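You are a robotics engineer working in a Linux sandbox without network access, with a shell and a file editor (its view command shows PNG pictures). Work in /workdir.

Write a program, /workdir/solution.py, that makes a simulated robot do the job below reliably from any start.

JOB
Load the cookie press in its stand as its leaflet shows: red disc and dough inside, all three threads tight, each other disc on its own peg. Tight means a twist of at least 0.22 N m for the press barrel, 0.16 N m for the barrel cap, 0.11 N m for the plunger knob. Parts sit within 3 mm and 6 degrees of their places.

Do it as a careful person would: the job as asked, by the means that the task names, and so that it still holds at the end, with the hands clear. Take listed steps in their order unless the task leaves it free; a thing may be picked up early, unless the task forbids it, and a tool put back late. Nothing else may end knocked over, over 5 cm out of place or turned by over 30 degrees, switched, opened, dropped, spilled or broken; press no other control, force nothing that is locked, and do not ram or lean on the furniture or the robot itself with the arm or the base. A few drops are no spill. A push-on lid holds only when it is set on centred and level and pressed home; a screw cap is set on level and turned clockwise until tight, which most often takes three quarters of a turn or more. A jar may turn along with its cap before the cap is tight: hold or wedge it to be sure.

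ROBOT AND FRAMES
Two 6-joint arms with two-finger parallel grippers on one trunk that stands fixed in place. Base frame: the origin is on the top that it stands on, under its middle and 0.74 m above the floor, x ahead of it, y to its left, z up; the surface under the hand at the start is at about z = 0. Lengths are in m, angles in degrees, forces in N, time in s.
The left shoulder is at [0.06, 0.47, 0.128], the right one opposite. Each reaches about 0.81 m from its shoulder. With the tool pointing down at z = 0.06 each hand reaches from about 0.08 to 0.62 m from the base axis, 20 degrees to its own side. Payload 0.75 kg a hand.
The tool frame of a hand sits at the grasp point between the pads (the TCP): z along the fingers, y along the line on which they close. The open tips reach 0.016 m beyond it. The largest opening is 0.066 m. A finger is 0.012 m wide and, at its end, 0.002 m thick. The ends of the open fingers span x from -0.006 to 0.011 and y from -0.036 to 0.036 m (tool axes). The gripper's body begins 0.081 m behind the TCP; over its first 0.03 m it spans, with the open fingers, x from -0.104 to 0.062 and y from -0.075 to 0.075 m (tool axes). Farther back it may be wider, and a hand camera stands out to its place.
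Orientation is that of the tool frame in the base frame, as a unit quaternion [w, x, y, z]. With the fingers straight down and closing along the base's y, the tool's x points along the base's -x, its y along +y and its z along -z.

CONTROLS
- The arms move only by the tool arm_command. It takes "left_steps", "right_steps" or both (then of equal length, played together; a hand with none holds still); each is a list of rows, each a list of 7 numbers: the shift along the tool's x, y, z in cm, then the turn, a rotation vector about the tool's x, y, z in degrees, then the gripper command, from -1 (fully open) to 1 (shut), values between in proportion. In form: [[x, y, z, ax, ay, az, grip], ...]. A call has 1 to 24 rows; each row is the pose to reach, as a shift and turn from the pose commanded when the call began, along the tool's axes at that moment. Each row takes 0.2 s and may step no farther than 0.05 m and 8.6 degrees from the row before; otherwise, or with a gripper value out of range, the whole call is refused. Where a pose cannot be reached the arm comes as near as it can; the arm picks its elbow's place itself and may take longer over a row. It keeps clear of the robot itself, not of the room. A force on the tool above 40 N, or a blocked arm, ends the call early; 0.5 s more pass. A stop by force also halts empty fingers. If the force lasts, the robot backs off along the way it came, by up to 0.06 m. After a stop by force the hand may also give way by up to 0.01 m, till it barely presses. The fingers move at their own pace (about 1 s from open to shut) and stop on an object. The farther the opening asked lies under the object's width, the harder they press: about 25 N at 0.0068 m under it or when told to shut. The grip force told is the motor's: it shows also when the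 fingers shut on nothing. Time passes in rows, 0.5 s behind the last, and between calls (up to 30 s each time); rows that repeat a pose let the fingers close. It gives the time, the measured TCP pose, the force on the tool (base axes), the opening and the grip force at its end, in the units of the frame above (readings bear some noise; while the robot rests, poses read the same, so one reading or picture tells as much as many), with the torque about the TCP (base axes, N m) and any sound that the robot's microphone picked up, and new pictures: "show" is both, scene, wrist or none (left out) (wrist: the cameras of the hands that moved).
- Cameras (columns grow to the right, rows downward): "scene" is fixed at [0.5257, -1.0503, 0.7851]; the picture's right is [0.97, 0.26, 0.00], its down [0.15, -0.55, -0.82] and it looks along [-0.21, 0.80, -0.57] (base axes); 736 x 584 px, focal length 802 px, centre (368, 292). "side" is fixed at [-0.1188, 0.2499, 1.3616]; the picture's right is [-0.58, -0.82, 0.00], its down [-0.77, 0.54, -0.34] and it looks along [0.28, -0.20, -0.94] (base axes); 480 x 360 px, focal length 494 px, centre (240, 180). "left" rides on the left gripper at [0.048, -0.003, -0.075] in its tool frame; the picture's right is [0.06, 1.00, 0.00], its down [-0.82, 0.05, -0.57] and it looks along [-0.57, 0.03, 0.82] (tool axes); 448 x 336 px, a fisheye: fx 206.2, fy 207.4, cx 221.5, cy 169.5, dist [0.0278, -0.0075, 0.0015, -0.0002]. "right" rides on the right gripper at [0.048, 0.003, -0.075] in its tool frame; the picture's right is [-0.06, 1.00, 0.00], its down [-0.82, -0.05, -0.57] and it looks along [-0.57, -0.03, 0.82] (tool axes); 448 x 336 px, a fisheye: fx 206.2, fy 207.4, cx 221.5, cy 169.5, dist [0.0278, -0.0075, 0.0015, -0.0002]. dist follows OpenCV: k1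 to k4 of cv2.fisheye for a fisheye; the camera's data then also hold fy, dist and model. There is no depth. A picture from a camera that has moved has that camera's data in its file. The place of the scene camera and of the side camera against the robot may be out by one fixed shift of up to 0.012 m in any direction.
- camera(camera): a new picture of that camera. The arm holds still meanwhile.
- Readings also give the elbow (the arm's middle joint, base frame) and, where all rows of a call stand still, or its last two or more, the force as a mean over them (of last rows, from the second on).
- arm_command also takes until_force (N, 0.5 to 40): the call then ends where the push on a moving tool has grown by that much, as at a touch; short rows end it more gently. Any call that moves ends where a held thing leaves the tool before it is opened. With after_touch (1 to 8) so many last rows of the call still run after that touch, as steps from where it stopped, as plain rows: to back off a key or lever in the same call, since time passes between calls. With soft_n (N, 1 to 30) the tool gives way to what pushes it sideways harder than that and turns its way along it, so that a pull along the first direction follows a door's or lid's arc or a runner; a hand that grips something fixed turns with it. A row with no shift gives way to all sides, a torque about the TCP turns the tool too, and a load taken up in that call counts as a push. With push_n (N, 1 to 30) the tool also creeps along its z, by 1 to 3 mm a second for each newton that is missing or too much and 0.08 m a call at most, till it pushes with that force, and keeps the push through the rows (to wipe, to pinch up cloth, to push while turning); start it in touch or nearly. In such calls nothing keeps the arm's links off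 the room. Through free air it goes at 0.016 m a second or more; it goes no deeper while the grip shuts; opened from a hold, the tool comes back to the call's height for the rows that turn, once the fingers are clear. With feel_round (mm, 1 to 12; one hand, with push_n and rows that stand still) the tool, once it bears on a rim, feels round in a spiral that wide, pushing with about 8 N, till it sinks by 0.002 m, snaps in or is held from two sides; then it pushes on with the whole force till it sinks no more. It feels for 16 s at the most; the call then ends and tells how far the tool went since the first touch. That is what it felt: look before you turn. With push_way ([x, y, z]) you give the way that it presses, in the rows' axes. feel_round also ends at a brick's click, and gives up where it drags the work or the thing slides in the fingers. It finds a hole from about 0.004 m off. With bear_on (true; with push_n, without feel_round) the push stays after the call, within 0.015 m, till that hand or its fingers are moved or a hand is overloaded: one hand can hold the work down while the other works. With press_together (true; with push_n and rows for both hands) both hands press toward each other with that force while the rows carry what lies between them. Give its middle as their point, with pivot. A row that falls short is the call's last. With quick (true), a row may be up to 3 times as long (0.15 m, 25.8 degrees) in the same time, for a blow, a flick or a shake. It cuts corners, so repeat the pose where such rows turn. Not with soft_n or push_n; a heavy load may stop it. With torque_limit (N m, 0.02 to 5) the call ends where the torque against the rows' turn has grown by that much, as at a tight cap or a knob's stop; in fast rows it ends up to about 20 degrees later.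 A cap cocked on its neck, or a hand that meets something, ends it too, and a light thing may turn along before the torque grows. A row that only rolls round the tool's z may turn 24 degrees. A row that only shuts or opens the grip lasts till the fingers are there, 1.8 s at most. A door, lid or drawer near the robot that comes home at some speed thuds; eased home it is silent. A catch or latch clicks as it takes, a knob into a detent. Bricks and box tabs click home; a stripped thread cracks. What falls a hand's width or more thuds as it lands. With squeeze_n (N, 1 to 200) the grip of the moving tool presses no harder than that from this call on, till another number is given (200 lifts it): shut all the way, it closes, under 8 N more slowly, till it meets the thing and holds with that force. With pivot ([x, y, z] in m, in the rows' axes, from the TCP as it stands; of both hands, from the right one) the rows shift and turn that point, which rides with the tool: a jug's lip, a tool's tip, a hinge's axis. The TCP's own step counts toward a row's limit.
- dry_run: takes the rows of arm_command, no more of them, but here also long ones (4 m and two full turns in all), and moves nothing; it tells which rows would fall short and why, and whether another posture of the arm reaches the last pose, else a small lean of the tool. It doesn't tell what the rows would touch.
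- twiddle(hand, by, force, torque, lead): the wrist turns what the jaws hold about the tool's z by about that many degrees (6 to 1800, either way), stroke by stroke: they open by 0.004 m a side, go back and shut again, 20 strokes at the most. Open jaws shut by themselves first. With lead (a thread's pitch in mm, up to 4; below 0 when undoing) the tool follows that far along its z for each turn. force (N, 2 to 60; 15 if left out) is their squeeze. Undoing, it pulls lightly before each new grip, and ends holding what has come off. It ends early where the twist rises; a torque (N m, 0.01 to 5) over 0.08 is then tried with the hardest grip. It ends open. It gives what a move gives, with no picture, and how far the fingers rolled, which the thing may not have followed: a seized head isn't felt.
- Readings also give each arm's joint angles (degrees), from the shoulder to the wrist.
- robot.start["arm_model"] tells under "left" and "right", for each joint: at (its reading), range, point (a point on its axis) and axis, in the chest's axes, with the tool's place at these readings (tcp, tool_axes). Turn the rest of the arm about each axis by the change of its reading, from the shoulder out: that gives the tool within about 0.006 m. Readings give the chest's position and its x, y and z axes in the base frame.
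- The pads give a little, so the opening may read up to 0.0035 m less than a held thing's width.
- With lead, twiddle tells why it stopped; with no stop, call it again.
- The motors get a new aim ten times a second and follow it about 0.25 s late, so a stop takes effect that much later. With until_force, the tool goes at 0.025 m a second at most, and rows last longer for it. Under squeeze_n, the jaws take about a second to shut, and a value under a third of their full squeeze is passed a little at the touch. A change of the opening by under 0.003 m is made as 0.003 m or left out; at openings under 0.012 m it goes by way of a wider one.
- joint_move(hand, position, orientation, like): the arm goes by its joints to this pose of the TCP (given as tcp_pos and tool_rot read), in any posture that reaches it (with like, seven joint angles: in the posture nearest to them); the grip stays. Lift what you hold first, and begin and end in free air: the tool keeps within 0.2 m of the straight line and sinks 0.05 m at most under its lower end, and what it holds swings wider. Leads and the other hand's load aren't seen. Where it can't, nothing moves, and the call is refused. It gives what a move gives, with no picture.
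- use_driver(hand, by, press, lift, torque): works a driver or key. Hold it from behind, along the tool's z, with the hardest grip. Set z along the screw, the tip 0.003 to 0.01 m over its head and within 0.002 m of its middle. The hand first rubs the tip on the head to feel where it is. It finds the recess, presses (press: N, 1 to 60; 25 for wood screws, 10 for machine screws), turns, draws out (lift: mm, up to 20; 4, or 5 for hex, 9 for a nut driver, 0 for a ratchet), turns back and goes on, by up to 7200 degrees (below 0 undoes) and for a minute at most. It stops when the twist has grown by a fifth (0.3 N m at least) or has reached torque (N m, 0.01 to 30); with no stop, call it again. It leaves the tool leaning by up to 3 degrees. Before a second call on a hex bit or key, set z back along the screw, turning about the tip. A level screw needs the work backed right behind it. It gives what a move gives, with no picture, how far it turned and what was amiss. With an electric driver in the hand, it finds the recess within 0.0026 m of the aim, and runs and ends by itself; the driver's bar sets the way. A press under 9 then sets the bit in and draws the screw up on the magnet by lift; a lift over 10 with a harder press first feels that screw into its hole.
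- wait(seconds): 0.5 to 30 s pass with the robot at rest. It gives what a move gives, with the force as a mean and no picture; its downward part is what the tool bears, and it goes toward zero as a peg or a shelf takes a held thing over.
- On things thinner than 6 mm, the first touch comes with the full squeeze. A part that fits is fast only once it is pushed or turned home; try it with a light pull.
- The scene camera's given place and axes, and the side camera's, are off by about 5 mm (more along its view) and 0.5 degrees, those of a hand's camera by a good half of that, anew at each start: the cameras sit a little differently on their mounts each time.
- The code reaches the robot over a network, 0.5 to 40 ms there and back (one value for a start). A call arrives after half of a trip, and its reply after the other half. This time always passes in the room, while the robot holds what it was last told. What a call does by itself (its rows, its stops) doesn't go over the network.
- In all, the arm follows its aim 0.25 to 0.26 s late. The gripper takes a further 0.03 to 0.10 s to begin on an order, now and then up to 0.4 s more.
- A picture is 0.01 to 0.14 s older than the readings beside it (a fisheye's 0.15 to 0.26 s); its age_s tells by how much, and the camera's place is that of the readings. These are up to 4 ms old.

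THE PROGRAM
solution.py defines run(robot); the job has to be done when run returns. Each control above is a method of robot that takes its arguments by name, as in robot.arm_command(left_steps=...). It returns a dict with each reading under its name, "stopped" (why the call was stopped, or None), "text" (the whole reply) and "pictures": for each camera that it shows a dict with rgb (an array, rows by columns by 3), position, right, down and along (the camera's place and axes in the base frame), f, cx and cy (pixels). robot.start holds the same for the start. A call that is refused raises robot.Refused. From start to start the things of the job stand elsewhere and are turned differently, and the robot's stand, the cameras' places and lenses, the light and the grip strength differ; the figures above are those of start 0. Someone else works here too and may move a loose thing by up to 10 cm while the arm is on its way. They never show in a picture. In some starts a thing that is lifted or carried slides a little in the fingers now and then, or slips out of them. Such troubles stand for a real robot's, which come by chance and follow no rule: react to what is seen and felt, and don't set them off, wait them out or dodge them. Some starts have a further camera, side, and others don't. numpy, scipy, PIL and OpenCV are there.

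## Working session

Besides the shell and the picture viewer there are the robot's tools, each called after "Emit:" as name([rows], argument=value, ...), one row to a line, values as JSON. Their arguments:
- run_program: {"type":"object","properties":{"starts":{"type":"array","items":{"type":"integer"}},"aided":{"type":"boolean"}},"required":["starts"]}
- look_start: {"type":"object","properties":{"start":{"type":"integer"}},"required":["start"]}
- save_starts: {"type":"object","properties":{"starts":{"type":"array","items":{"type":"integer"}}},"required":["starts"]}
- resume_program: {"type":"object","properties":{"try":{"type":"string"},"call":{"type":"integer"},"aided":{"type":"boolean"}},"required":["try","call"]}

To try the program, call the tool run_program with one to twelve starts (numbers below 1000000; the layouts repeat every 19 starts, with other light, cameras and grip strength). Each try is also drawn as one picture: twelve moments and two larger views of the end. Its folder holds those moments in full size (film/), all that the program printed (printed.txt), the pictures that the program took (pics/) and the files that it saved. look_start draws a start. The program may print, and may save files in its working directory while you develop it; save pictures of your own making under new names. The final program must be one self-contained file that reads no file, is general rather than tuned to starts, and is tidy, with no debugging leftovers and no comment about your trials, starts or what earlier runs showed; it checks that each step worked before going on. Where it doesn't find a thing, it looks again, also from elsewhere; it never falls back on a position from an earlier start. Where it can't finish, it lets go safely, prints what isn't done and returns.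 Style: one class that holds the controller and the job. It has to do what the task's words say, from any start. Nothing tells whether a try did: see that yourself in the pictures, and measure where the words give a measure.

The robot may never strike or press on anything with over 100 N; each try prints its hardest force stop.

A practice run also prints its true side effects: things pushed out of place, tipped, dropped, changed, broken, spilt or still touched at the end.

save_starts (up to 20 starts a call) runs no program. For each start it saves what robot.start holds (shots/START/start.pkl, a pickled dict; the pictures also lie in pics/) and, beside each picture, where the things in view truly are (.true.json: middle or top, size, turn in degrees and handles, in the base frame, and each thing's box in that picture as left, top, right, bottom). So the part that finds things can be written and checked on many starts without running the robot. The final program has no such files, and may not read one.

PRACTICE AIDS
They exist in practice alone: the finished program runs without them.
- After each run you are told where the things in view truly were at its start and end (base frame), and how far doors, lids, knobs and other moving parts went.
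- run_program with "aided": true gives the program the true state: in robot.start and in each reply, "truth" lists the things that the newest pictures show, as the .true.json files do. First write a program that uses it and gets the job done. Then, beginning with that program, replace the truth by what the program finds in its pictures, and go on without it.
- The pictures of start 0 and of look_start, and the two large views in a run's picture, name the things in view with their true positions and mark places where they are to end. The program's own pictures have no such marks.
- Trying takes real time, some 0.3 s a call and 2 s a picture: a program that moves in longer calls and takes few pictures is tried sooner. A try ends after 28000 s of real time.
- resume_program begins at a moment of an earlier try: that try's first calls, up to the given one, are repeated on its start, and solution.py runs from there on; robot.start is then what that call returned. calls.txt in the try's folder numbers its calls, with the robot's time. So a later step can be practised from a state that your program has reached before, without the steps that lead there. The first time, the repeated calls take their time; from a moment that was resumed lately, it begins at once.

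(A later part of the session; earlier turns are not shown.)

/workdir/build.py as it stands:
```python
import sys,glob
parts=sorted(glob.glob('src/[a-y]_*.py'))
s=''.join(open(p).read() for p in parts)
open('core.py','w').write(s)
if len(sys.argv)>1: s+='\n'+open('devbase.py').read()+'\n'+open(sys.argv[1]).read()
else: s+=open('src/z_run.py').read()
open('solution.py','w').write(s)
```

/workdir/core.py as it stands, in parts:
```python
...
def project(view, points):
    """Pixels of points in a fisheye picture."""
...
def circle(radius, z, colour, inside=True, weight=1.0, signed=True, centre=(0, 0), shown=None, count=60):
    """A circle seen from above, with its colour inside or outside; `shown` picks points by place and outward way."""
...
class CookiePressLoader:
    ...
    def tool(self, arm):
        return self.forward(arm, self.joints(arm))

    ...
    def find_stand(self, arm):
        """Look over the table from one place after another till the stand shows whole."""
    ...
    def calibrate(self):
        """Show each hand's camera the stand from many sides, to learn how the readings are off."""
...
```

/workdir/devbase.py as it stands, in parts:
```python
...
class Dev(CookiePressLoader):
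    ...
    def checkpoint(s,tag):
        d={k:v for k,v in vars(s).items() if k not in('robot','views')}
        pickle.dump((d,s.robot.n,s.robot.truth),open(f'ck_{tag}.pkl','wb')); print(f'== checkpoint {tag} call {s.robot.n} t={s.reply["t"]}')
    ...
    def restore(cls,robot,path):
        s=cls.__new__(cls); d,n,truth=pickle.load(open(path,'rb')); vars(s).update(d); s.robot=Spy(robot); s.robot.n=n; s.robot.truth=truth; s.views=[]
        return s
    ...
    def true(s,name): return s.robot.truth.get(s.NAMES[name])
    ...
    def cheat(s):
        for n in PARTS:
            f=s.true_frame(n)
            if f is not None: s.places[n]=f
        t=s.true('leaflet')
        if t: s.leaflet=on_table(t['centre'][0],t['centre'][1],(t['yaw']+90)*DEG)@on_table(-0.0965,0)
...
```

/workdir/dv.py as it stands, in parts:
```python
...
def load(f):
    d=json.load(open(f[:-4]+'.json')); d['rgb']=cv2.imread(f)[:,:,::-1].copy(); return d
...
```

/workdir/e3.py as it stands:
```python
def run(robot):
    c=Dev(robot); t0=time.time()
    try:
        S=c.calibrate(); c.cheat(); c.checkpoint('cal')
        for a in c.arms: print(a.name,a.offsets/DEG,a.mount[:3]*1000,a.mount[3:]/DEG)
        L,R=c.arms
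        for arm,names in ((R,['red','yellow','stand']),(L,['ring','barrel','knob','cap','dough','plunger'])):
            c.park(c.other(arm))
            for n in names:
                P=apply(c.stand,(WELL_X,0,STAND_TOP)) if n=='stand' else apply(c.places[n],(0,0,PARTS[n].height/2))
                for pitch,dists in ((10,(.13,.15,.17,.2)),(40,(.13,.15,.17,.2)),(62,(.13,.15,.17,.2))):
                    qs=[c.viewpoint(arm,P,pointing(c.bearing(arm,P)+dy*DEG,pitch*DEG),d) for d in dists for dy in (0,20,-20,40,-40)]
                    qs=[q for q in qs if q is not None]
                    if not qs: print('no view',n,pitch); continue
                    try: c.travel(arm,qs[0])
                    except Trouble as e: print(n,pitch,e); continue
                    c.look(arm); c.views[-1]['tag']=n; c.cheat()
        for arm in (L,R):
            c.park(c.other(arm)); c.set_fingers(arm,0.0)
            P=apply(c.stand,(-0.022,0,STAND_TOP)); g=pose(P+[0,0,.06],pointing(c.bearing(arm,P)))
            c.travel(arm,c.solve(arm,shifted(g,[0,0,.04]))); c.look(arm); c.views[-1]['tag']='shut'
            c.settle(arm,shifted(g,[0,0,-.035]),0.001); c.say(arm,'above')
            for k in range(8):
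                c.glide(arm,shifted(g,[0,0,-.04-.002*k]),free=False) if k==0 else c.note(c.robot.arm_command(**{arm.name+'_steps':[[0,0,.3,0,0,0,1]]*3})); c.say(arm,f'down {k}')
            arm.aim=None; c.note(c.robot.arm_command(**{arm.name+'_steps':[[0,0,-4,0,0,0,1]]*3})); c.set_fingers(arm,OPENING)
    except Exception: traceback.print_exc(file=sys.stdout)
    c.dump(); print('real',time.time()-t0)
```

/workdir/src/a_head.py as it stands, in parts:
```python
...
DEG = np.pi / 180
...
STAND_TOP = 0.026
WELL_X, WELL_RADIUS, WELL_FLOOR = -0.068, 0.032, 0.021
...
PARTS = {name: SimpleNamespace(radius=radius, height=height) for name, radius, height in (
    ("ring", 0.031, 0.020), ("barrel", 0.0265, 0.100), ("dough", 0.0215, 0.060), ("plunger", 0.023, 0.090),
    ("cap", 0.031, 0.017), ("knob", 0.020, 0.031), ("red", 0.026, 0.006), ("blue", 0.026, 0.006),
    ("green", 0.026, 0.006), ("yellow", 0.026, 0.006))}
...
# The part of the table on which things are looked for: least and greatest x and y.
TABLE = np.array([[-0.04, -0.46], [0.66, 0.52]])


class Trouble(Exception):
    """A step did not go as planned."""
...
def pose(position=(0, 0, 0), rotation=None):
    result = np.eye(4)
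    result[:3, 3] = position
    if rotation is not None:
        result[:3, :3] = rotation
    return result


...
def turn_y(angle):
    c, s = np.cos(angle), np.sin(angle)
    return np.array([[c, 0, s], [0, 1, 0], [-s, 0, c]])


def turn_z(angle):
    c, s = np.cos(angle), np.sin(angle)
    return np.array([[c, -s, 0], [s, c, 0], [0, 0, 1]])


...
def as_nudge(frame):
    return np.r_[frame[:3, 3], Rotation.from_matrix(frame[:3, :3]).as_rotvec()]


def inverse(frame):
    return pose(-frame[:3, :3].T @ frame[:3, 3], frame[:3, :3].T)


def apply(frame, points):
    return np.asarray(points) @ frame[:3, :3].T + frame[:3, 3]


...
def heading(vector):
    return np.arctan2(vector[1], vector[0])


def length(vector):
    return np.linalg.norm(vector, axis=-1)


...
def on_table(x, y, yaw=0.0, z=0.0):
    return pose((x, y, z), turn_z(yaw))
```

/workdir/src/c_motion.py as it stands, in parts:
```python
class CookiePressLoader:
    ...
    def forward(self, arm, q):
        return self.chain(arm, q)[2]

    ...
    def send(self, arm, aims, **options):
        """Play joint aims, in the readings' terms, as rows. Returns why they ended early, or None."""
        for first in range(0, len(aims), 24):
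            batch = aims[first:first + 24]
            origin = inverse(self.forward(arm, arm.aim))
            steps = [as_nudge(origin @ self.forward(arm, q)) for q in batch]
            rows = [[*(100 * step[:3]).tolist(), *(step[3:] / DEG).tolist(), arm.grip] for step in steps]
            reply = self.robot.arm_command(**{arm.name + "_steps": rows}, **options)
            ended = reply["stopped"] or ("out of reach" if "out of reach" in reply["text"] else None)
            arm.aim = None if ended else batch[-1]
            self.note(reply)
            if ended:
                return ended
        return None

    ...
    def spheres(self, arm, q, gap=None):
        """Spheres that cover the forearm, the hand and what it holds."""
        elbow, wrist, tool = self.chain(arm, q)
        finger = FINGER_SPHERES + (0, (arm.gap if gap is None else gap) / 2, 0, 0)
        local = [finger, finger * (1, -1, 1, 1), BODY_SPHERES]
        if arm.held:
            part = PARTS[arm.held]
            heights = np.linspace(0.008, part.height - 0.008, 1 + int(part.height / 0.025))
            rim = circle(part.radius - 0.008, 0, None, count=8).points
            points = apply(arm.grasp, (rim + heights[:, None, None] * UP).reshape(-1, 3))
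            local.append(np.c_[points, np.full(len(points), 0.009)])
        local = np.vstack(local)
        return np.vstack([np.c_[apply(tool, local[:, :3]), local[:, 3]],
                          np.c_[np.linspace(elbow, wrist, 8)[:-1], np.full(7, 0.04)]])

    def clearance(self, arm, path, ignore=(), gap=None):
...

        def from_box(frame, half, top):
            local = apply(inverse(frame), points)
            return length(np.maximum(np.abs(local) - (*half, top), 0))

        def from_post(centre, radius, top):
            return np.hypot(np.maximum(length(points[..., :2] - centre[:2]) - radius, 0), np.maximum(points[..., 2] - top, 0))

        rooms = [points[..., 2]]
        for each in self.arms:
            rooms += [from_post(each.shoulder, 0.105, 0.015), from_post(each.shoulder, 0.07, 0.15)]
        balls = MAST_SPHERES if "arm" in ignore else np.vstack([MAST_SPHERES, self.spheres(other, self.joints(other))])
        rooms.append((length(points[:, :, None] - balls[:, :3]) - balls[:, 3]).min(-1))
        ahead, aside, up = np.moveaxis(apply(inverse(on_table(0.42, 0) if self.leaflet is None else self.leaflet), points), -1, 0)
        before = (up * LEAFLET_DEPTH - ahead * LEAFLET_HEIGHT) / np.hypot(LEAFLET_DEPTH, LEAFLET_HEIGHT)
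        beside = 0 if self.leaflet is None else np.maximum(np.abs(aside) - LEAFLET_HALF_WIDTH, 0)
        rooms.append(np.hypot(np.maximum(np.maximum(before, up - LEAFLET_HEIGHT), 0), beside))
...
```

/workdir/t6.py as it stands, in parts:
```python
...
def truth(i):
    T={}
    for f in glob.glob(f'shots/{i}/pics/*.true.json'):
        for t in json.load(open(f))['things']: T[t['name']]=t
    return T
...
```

```bash
cd /workdir && cat > lib2.py <<'EOF'
import gzip,pickle,sys,glob,numpy as np,cv2
from core import *
np.set_printoptions(suppress=True, linewidth=200, precision=2)
def rundir(n): return glob.glob(f'runs/{int(n):03d}_*')[0]
def loadrun(n):
    d=pickle.load(gzip.open(rundir(n)+'/dev.pkl.gz'))
    V=[]
    for v in d['views']:
        v=SimpleNamespace(**v); v.rgb=v.rgb.astype(np.float32); v.free=v.free.astype(np.float32); V.append(v)
    d['views']=V; return d
def sheet(ims,cols,out='v/a.png'):
    h=max(i.shape[0] for i in ims);w=max(i.shape[1] for i in ims); W=np.zeros((h*((len(ims)+cols-1)//cols),w*cols,3),np.uint8)
    for k,im in enumerate(ims): W[k//cols*h:k//cols*h+im.shape[0],k%cols*w:k%cols*w+im.shape[1]]=np.clip(im,0,255)
    cv2.imwrite(out,W[:,:,::-1])
def crop(v,P,half=60,scale=4,draw=None,label=None,gain=1):
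    """zoomed crop round point P, upright; draw: list of (points,colour)"""
    c=project(v,np.array(P,float)); M=np.array([[-scale,0,scale*(c[0]+half)],[0,-scale,scale*(c[1]+half)]],float)
    im=cv2.warpAffine(np.clip(v.rgb*gain,0,255).astype(np.uint8),M,(int(2*half*scale),)*2,flags=cv2.INTER_CUBIC)
    for pts,col in draw or []:
        if len(pts):
            for p in project(v,np.array(pts))@M[:,:2].T+M[:,2]: cv2.circle(im,(int(p[0]*16),int(p[1]*16)),14,col,-1,cv2.LINE_AA,4)
    if label: cv2.putText(im,str(label),(3,14),0,.5,(255,255,0),1,cv2.LINE_AA)
    return im
EOF
python3 -c "
from lib2 import *
d=loadrun(11)
for v in d['views'][-5:]: print(v.n,v.t,v.arm,getattr(v,'tag',''),v.tool[:3,3].round(3),v.truth['press stand']['centre'])
for l in d['log'][-10:]: print(l[0],l[1],l[3]['t'],l[3].get('right_tcp_pos'))
"
```

```text
62 60.9 right  [ 0.21 -0.06  0.16] [0.207, -0.053, 0.028]
65 64.0 right  [ 0.17 -0.12  0.14] [0.207, -0.053, 0.028]
68 66.9 right  [ 0.14 -0.07  0.15] [0.207, -0.053, 0.028]
71 70.1 right red [ 0.3  -0.27  0.06] [0.247, -0.096, 0.028]
76 75.4 right red [ 0.29 -0.29  0.06] [0.247, -0.096, 0.028]
67 wait 66.9 [0.1366, -0.0686, 0.1527]Traceback (most recent call last):
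  File "<string>", line 5, in <module>
    for l in d['log'][-10:]: print(l[0],l[1],l[3]['t'],l[3].get('right_tcp_pos'))
                                             ~~~~^^^^^
KeyError: 't'
```

View /workdir/runs/011_start0/film.png

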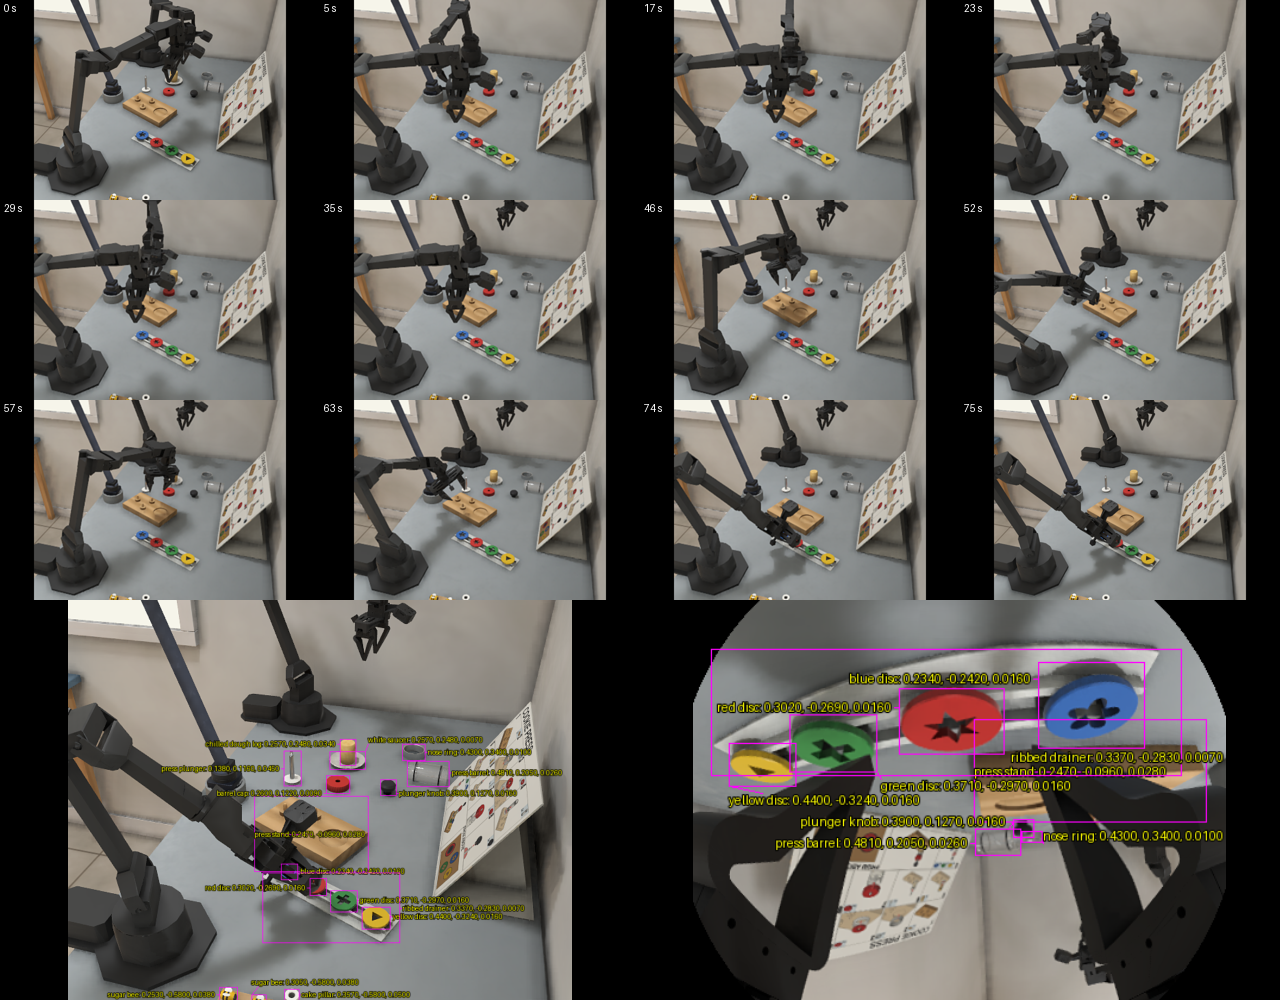

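```bash
cd /workdir && python3 - <<'EOF'
s=open('src/c_motion.py').read()
s=s.replace('''        for first in range(0, len(aims), 24):
            batch = aims[first:first + 24]
''','''        fine = [arm.aim]
        for q in aims:
            step = as_nudge(inverse(self.forward(arm, fine[-1])) @ self.forward(arm, q))
            fine.extend(np.linspace(fine[-1], q, 2 + int(max(length(step[:3]) / 0.04, length(step[3:]) / (7.5 * DEG))))[1:])
        for first in range(1, len(fine), 24):
            batch = fine[first:first + 24]
''')
open('src/c_motion.py','w').write(s)
s=open('e3.py').read()
s=s.replace("c=Dev(robot); t0","c=Dev.restore(robot,'/workdir/runs/011_start0/ck_cal.pkl'); t0").replace("S=c.calibrate(); c.cheat(); c.checkpoint('cal')","")
s=s.replace("            for n in names:\n","            for n in names:\n                if n=='stand':\n                    v,sg=c.find_stand(arm); c.stand=on_table(*sg.pose[:2,3],heading(sg.pose[:,0])); print('stand',sg.pose[:3,3]*1000,c.true('stand')['centre'])\n")
open('e3.py','w').write(s)
EOF
python3 build.py e3.py; tail -12 runs/011_start0/calls.txt | cut -c1-100
```

```text
65 64.0 s camera
66 65.9 s joint_move
67 66.9 s wait
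68 66.9 s camera
69 69.1 s joint_move
70 70.1 s wait
71 70.1 s camera
72 71.2 s arm_command
73 73.3 s joint_move
74 74.4 s arm_command
75 75.4 s wait
76 75.4 s camera
```

Emit:
resume_program(try="011_start0", call=68, aided=true)

```text
start 0: the program ran to its end; ended at 197 s after 118 calls; force stops 0; side effects: none; picture: runs/012_start0/film.png
truly, at the start (base frame, m): press stand middle [0.207, -0.053, 0.028], turned 155.0 degrees; nose ring middle [0.43, 0.34, 0.01], turned -38.0 degrees; blue disc middle [0.234, -0.242, 0.016], turned -112.0 degrees; red disc middle [0.302, -0.269, 0.016], turned -112.0 degrees; green disc middle [0.371, -0.297, 0.016], turned -112.0 degrees; yellow disc middle [0.44, -0.324, 0.016], turned -112.0 degrees; chilled dough log middle [0.257, 0.248, 0.034], turned -75.0 degrees; press plunger middle [0.138, 0.116, 0.045], turned 68.0 degrees; press barrel middle [0.481, 0.205, 0.026], turned -3.0 degrees; barrel cap middle [0.26, 0.122, 0.009], turned 176.0 degrees; plunger knob middle [0.39, 0.127, 0.016], turned -73.0 degrees; white saucer middle [0.257, 0.248, 0.007], turned -75.0 degrees; ribbed drainer middle [0.337, -0.283, 0.007], turned -112.0 degrees; press leaflet middle [0.634, -0.03, 0.133], turned -90.0 degrees
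truly, at the end (base frame, m): press stand middle [0.247, -0.096, 0.028], turned 155.0 degrees; nose ring middle [0.43, 0.34, 0.01], turned -38.0 degrees; blue disc middle [0.234, -0.242, 0.016], turned -112.0 degrees; red disc middle [0.302, -0.269, 0.016], turned -112.0 degrees; green disc middle [0.371, -0.297, 0.016], turned -112.0 degrees; yellow disc middle [0.44, -0.324, 0.016], turned -112.0 degrees; chilled dough log middle [0.257, 0.248, 0.034], turned -75.0 degrees; press plunger middle [0.138, 0.116, 0.045], turned 68.0 degrees; press barrel middle [0.481, 0.205, 0.026], turned -3.0 degrees; barrel cap middle [0.26, 0.122, 0.009], turned 176.0 degrees; plunger knob middle [0.39, 0.127, 0.016], turned -73.0 degrees; white saucer middle [0.257, 0.248, 0.007], turned -75.0 degrees; sugar bee middle [0.305, -0.58, 0.038], turned 0.0 degrees; sugar bee middle [0.253, -0.58, 0.038], turned 0.0 degrees; cake pillar middle [0.357, -0.58, 0.05], turned -90.0 degrees; ribbed drainer middle [0.337, -0.283, 0.007], turned -112.0 degrees
ar: 44 N | stops so far: 1 | stopped (left hand): the arm was blocked (upper arm on something outside); the commanded pose is now the measured one
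dough 40 the left arm did not arrive: stopped (left hand): the arm was blocked (upper arm on something outside); the commanded pose is now the measured one
   [173 arm_command t=184.2] the left upper arm leant on something, up to 22 N | hardest press of base, trunk or arm so far: 44 N | stops so far: 1
   [174 joint_move t=185.3] the left upper arm leant on something, up to 46 N | hardest press of base, trunk or arm so far: 46 N | stops so far: 2 | stopped (left hand): the arm was blocked (upper arm on something outside); the commanded pose is now the measured one
dough 62 the left arm did not arrive: stopped (left hand): the arm was blocked (upper arm on something outside); the commanded pose is now the measured one
   [175 joint_move t=186.6] the left upper arm leant on something, up to 9 N | hardest press of base, trunk or arm so far: 46 N | stops so far: 2
   [176 wait t=187.6] hardest press of base, trunk or arm so far: 46 N | stops so far: 2
   [178 joint_move t=189.2] hardest press of base, trunk or arm so far: 46 N | stops so far: 2
   [179 wait t=190.2] hardest press of base, trunk or arm so far: 46 N | stops so far: 2
   [181 arm_command t=191.2] the left upper arm leant on something, up to 28 N | hardest press of base, trunk or arm so far: 46 N | stops so far: 2
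   [182 joint_move t=192.7] the left upper arm leant on something, up to 31 N | hardest press of base, trunk or arm so far: 46 N | stops so far: 2
   [183 arm_command t=193.8] hardest press of base, trunk or arm so far: 46 N | stops so far: 2
   [184 wait t=194.8] hardest press of base, trunk or arm so far: 46 N | stops so far: 2
   [186 arm_command t=196.9] hardest press of base, trunk or arm so far: 46 N | stops so far: 2
Traceback (most recent call last):
  File "solution.py", line 797, in run
    c.travel(arm,c.solve(arm,shifted(g,[0,0,.04]))); c.look(arm); c.views[-1]['tag']='shut'
    ~~~~~~~~^^^^^^^^^^^^^^^^^^^^^^^^^^^^^^^^^^^^^^^
  File "solution.py", line 563, in travel
    heights = [self.forward(arm, q)[2, 3] for q in (start, goal)]
               ~~~~~~~~~~~~^^^^^^^^
  File "solution.py", line 355, in forward
    return self.chain(arm, q)[2]
           ~~~~~~~~~~^^^^^^^^
  File "solution.py", line 347, in chain
    swing = turn_z(q[0])
                   ~^^^
TypeError: 'NoneType' object is not subscriptable
real 95.74510741233826
```

```bash
cd /workdir && cut -c1-200 runs/012_start0/printed.txt | head -12; python3 -c "
from lib2 import *
d=loadrun(12)
for l in d['log']:
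    if 't' in l[3] and l[0]>=165: print(l[0],l[1],l[3]['t'],l[3].get('left_elbow'),l[3]['left_joint angles'],'LEANT' if 'leant' in l[3]['text'] else '')
print([(v.n,v.tag) for v in d['views'] if hasattr(v,'tag')])
"
```

```text
left [-0.24  0.17  0.04  0.28  0.12 -1.49] [-1.22 -2.37 -6.41] [0.01 0.11 0.12]
right [-0.59  0.01  0.03  1.92  0.63 -1.23] [1.48 0.55 2.26] [-0.16  0.5   0.27]
stand [245.36 -95.48  -0.25] [0.247, -0.096, 0.028]
no view knob 62
no view cap 62
   [172 joint_move t=183.3] the left upper arm leant on something, up to 45 N | hardest press of base, trunk or arm so far: 44 N | stops so far: 1 | stopped (left hand): the arm was blocked (upper arm
dough 40 the left arm did not arrive: stopped (left hand): the arm was blocked (upper arm on something outside); the commanded pose is now the measured one
   [173 arm_command t=184.2] the left upper arm leant on something, up to 22 N | hardest press of base, trunk or arm so far: 44 N | stops so far: 1
   [174 joint_move t=185.3] the left upper arm leant on something, up to 46 N | hardest press of base, trunk or arm so far: 46 N | stops so far: 2 | stopped (left hand): the arm was blocked (upper arm
dough 62 the left arm did not arrive: stopped (left hand): the arm was blocked (upper arm on something outside); the commanded pose is now the measured one
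   [175 joint_move t=186.6] the left upper arm leant on something, up to 9 N | hardest press of base, trunk or arm so far: 46 N | stops so far: 2
   [176 wait t=187.6] hardest press of base, trunk or arm so far: 46 N | stops so far: 2
166 arm_command 176.5 [0.042, 0.488, 0.4331] [44.7, -16.1, 0.0, 135.8, 60.4, 31.1, -87.6] 
167 joint_move 178.4 [0.043, 0.4891, 0.4331] [48.1, -16.0, 0.0, 127.2, 0.3, 58.8, -1.4] 
168 arm_command 179.5 [0.052, 0.479, 0.4338] [48.2, -13.4, 0.0, 130.2, 0.2, 53.1, -1.4] 
169 wait 180.5 [0.0533, 0.4781, 0.434] [48.2, -13.3, 0.0, 130.2, 0.2, 53.1, -1.5] 
171 arm_command 181.8 [0.045, 0.4862, 0.433] [48.4, -15.4, 0.0, 126.2, 0.2, 59.8, -1.2] 
172 joint_move 183.3 [-0.0122, 0.55, 0.414] [48.2, -31.8, 0.0, 146.7, -0.6, 30.1, -0.7] LEANT
173 arm_command 184.2 [-0.0122, 0.55, 0.414] [48.3, -31.8, 0.0, 145.4, 0.2, 32.2, -1.9] LEANT
174 joint_move 185.3 [-0.0111, 0.5501, 0.4139] [48.3, -31.8, 0.0, 145.4, -1.2, 32.9, 1.7] LEANT
175 joint_move 186.6 [0.0663, 0.442, 0.4319] [77.2, -5.7, 0.0, 116.5, 0.2, 59.0, -1.3] LEANT
176 wait 187.6 [0.0669, 0.441, 0.4319] [77.2, -5.6, 0.0, 116.2, 0.2, 59.4, -1.4] 
178 joint_move 189.2 [0.0429, 0.544, 0.4242] [77.3, -25.6, 0.0, 147.4, 0.5, 18.5, -1.6] 
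179 wait 190.2 [0.0429, 0.544, 0.4242] [77.3, -25.6, 0.0, 147.4, 0.5, 18.5, -1.6] 
181 arm_command 191.2 [0.0411, 0.5571, 0.421] [77.3, -28.1, 0.0, 145.6, 0.5, 23.4, -1.7] LEANT
182 joint_move 192.7 [0.0429, 0.5439, 0.4241] [77.3, -25.6, 0.0, 157.0, -0.4, -13.4, -0.6] LEANT
183 arm_command 193.8 [0.0591, 0.4758, 0.4341] [77.6, -12.3, 0.0, 161.7, 0.9, -31.1, -2.0] 
184 wait 194.8 [0.0591, 0.4758, 0.4341] [77.6, -12.3, 0.0, 161.7, 0.9, -31.1, -2.0] 
186 arm_command 196.9 [0.059, 0.475, 0.434] [77.6, -12.3, 0.0, 161.8, 0.9, -30.8, -2.0] 
[(71, 'red'), (76, 'red'), (82, 'red'), (88, 'yellow'), (93, 'yellow'), (98, 'yellow'), (105, 'stand'), (110, 'stand'), (115, 'stand'), (120, 'ring'), (125, 'ring'), (130, 'ring'), (135, 'barrel'), (140, 'barrel'), (145, 'barrel'), (150, 'knob'), (155, 'knob'), (160, 'cap'), (165, 'cap'), (170, 'dough'), (177, 'plunger'), (180, 'plunger'), (185, 'plunger')]
```

View /workdir/runs/012_start0/film.png

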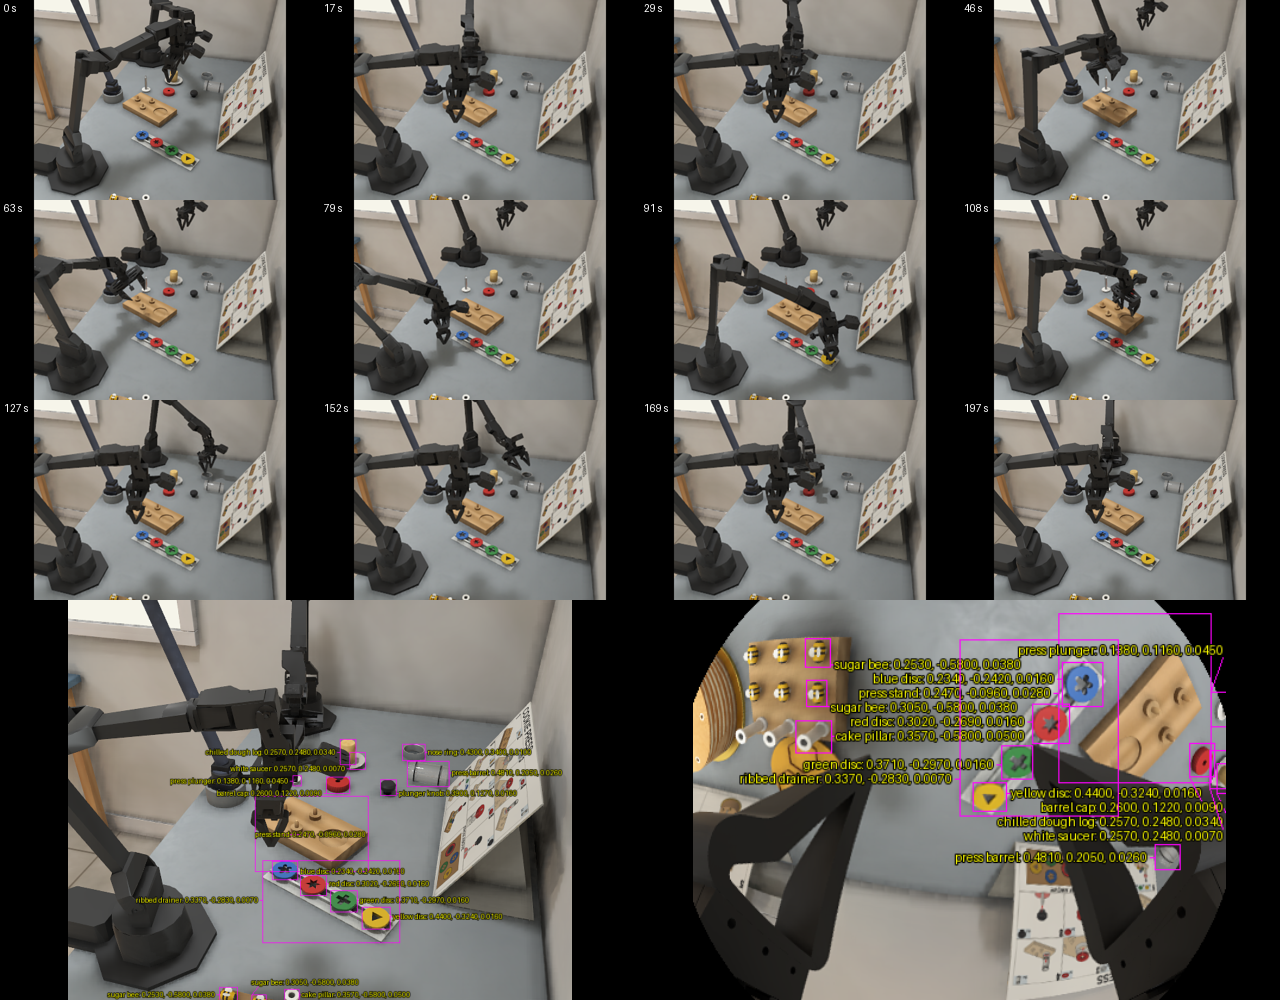

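```bash
cd /workdir && python3 - <<'EOF'
s=open('src/c_motion.py').read()
s=s.replace('''        return np.vstack([np.c_[apply(tool, local[:, :3]), local[:, 3]],
                          np.c_[np.linspace(elbow, wrist, 8)[:-1], np.full(7, 0.04)]])''','''        corner = arm.shoulder + arm.upper * (turn_z(q[0]) @ turn_y(q[1]))[:, 2]
        return np.vstack([np.c_[apply(tool, local[:, :3]), local[:, 3]], np.r_[corner, 0.02],
                          np.c_[np.linspace(elbow, wrist, 8)[:-1], np.full(7, 0.04)]])''')
s=s.replace('''"""Spheres that cover the forearm, the hand and what it holds."""''','''"""Spheres that cover the arm, the hand and what it holds."""''')
s=s.replace("rooms = [points[..., 2]]","rooms = [points[..., 2], ROOM[0] - points[..., 0], ROOM[1] - np.abs(points[..., 1])]")
open('src/c_motion.py','w').write(s)
s=open('src/a_head.py').read()
s=s.replace('''TABLE = np.array([[-0.04, -0.46], [0.66, 0.52]])
''','''TABLE = np.array([[-0.04, -0.46], [0.66, 0.52]])
# How far ahead and to either side the arms may go.
ROOM = (0.73, 0.59)
''')
open('src/a_head.py','w').write(s)
EOF
python3 build.py e3.py; cat > t9.py <<'EOF'
from lib2 import *
d=loadrun(12); V=[v for v in d['views'] if hasattr(v,'tag')]
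ims=[]
for v in V:
    if v.tag in sys.argv[1:]:
        n=v.tag
        P=apply(v.stand,(WELL_X,0,STAND_TOP)) if n=='stand' else apply(v.places[n],(0,0,PARTS[n].height/2))
        half=dict(barrel=90,plunger=80).get(n,60)
        ims.append(crop(v,P,half,260/half,label=f'{v.n} {n}',gain=2.2 if n=='knob' else 1.2))
sheet(ims,3)
EOF
python3 t9.py ring barrel stand
```

```text
(no output)
```

View /workdir/v/a.png

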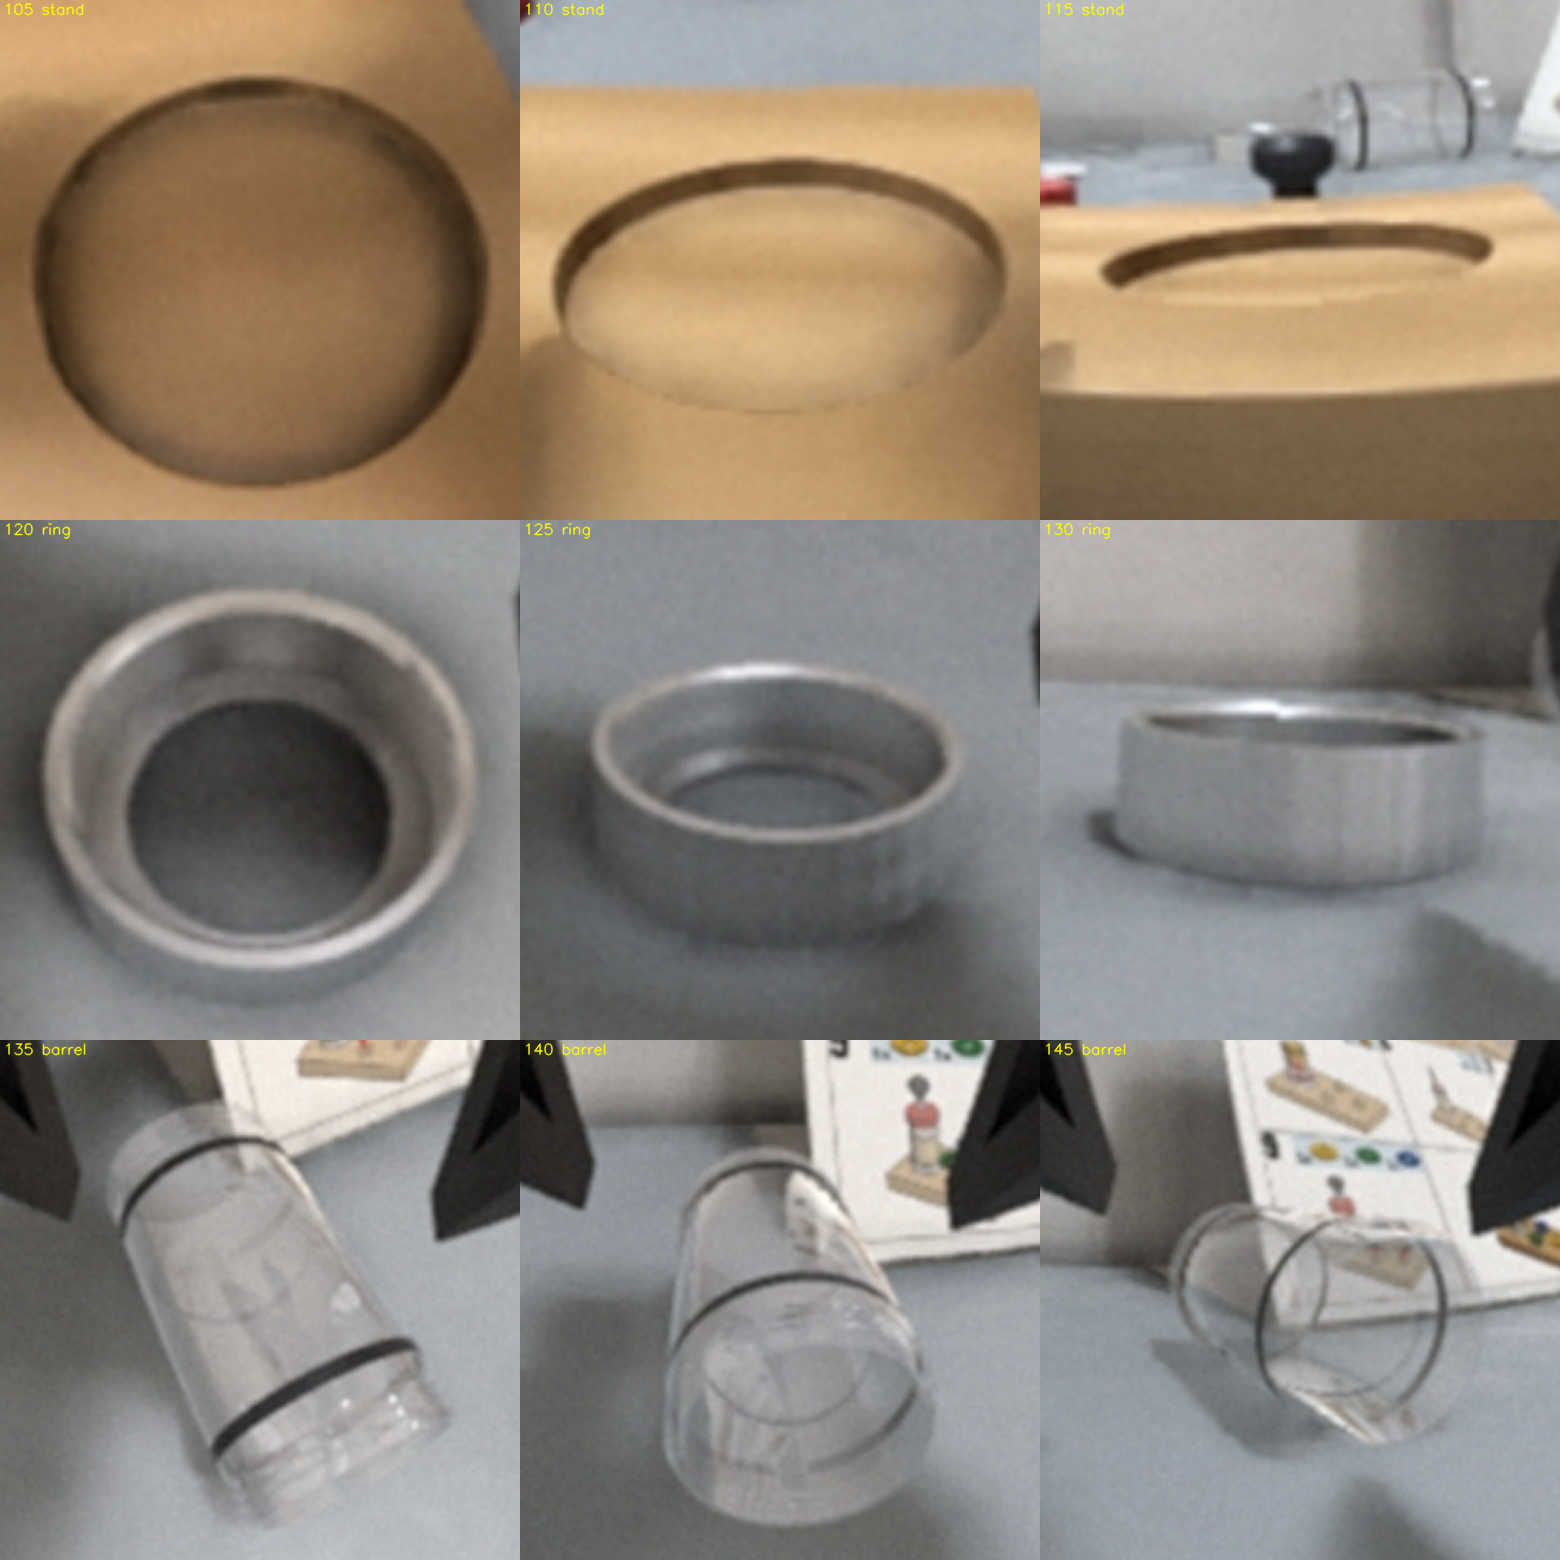

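```bash
cd /workdir && sed -i 's/260\/half/200\/half/; s/sheet(ims,3)/sheet(ims,4)/' t9.py && python3 t9.py knob cap dough plunger red yellow
```

```text
(no output)
```

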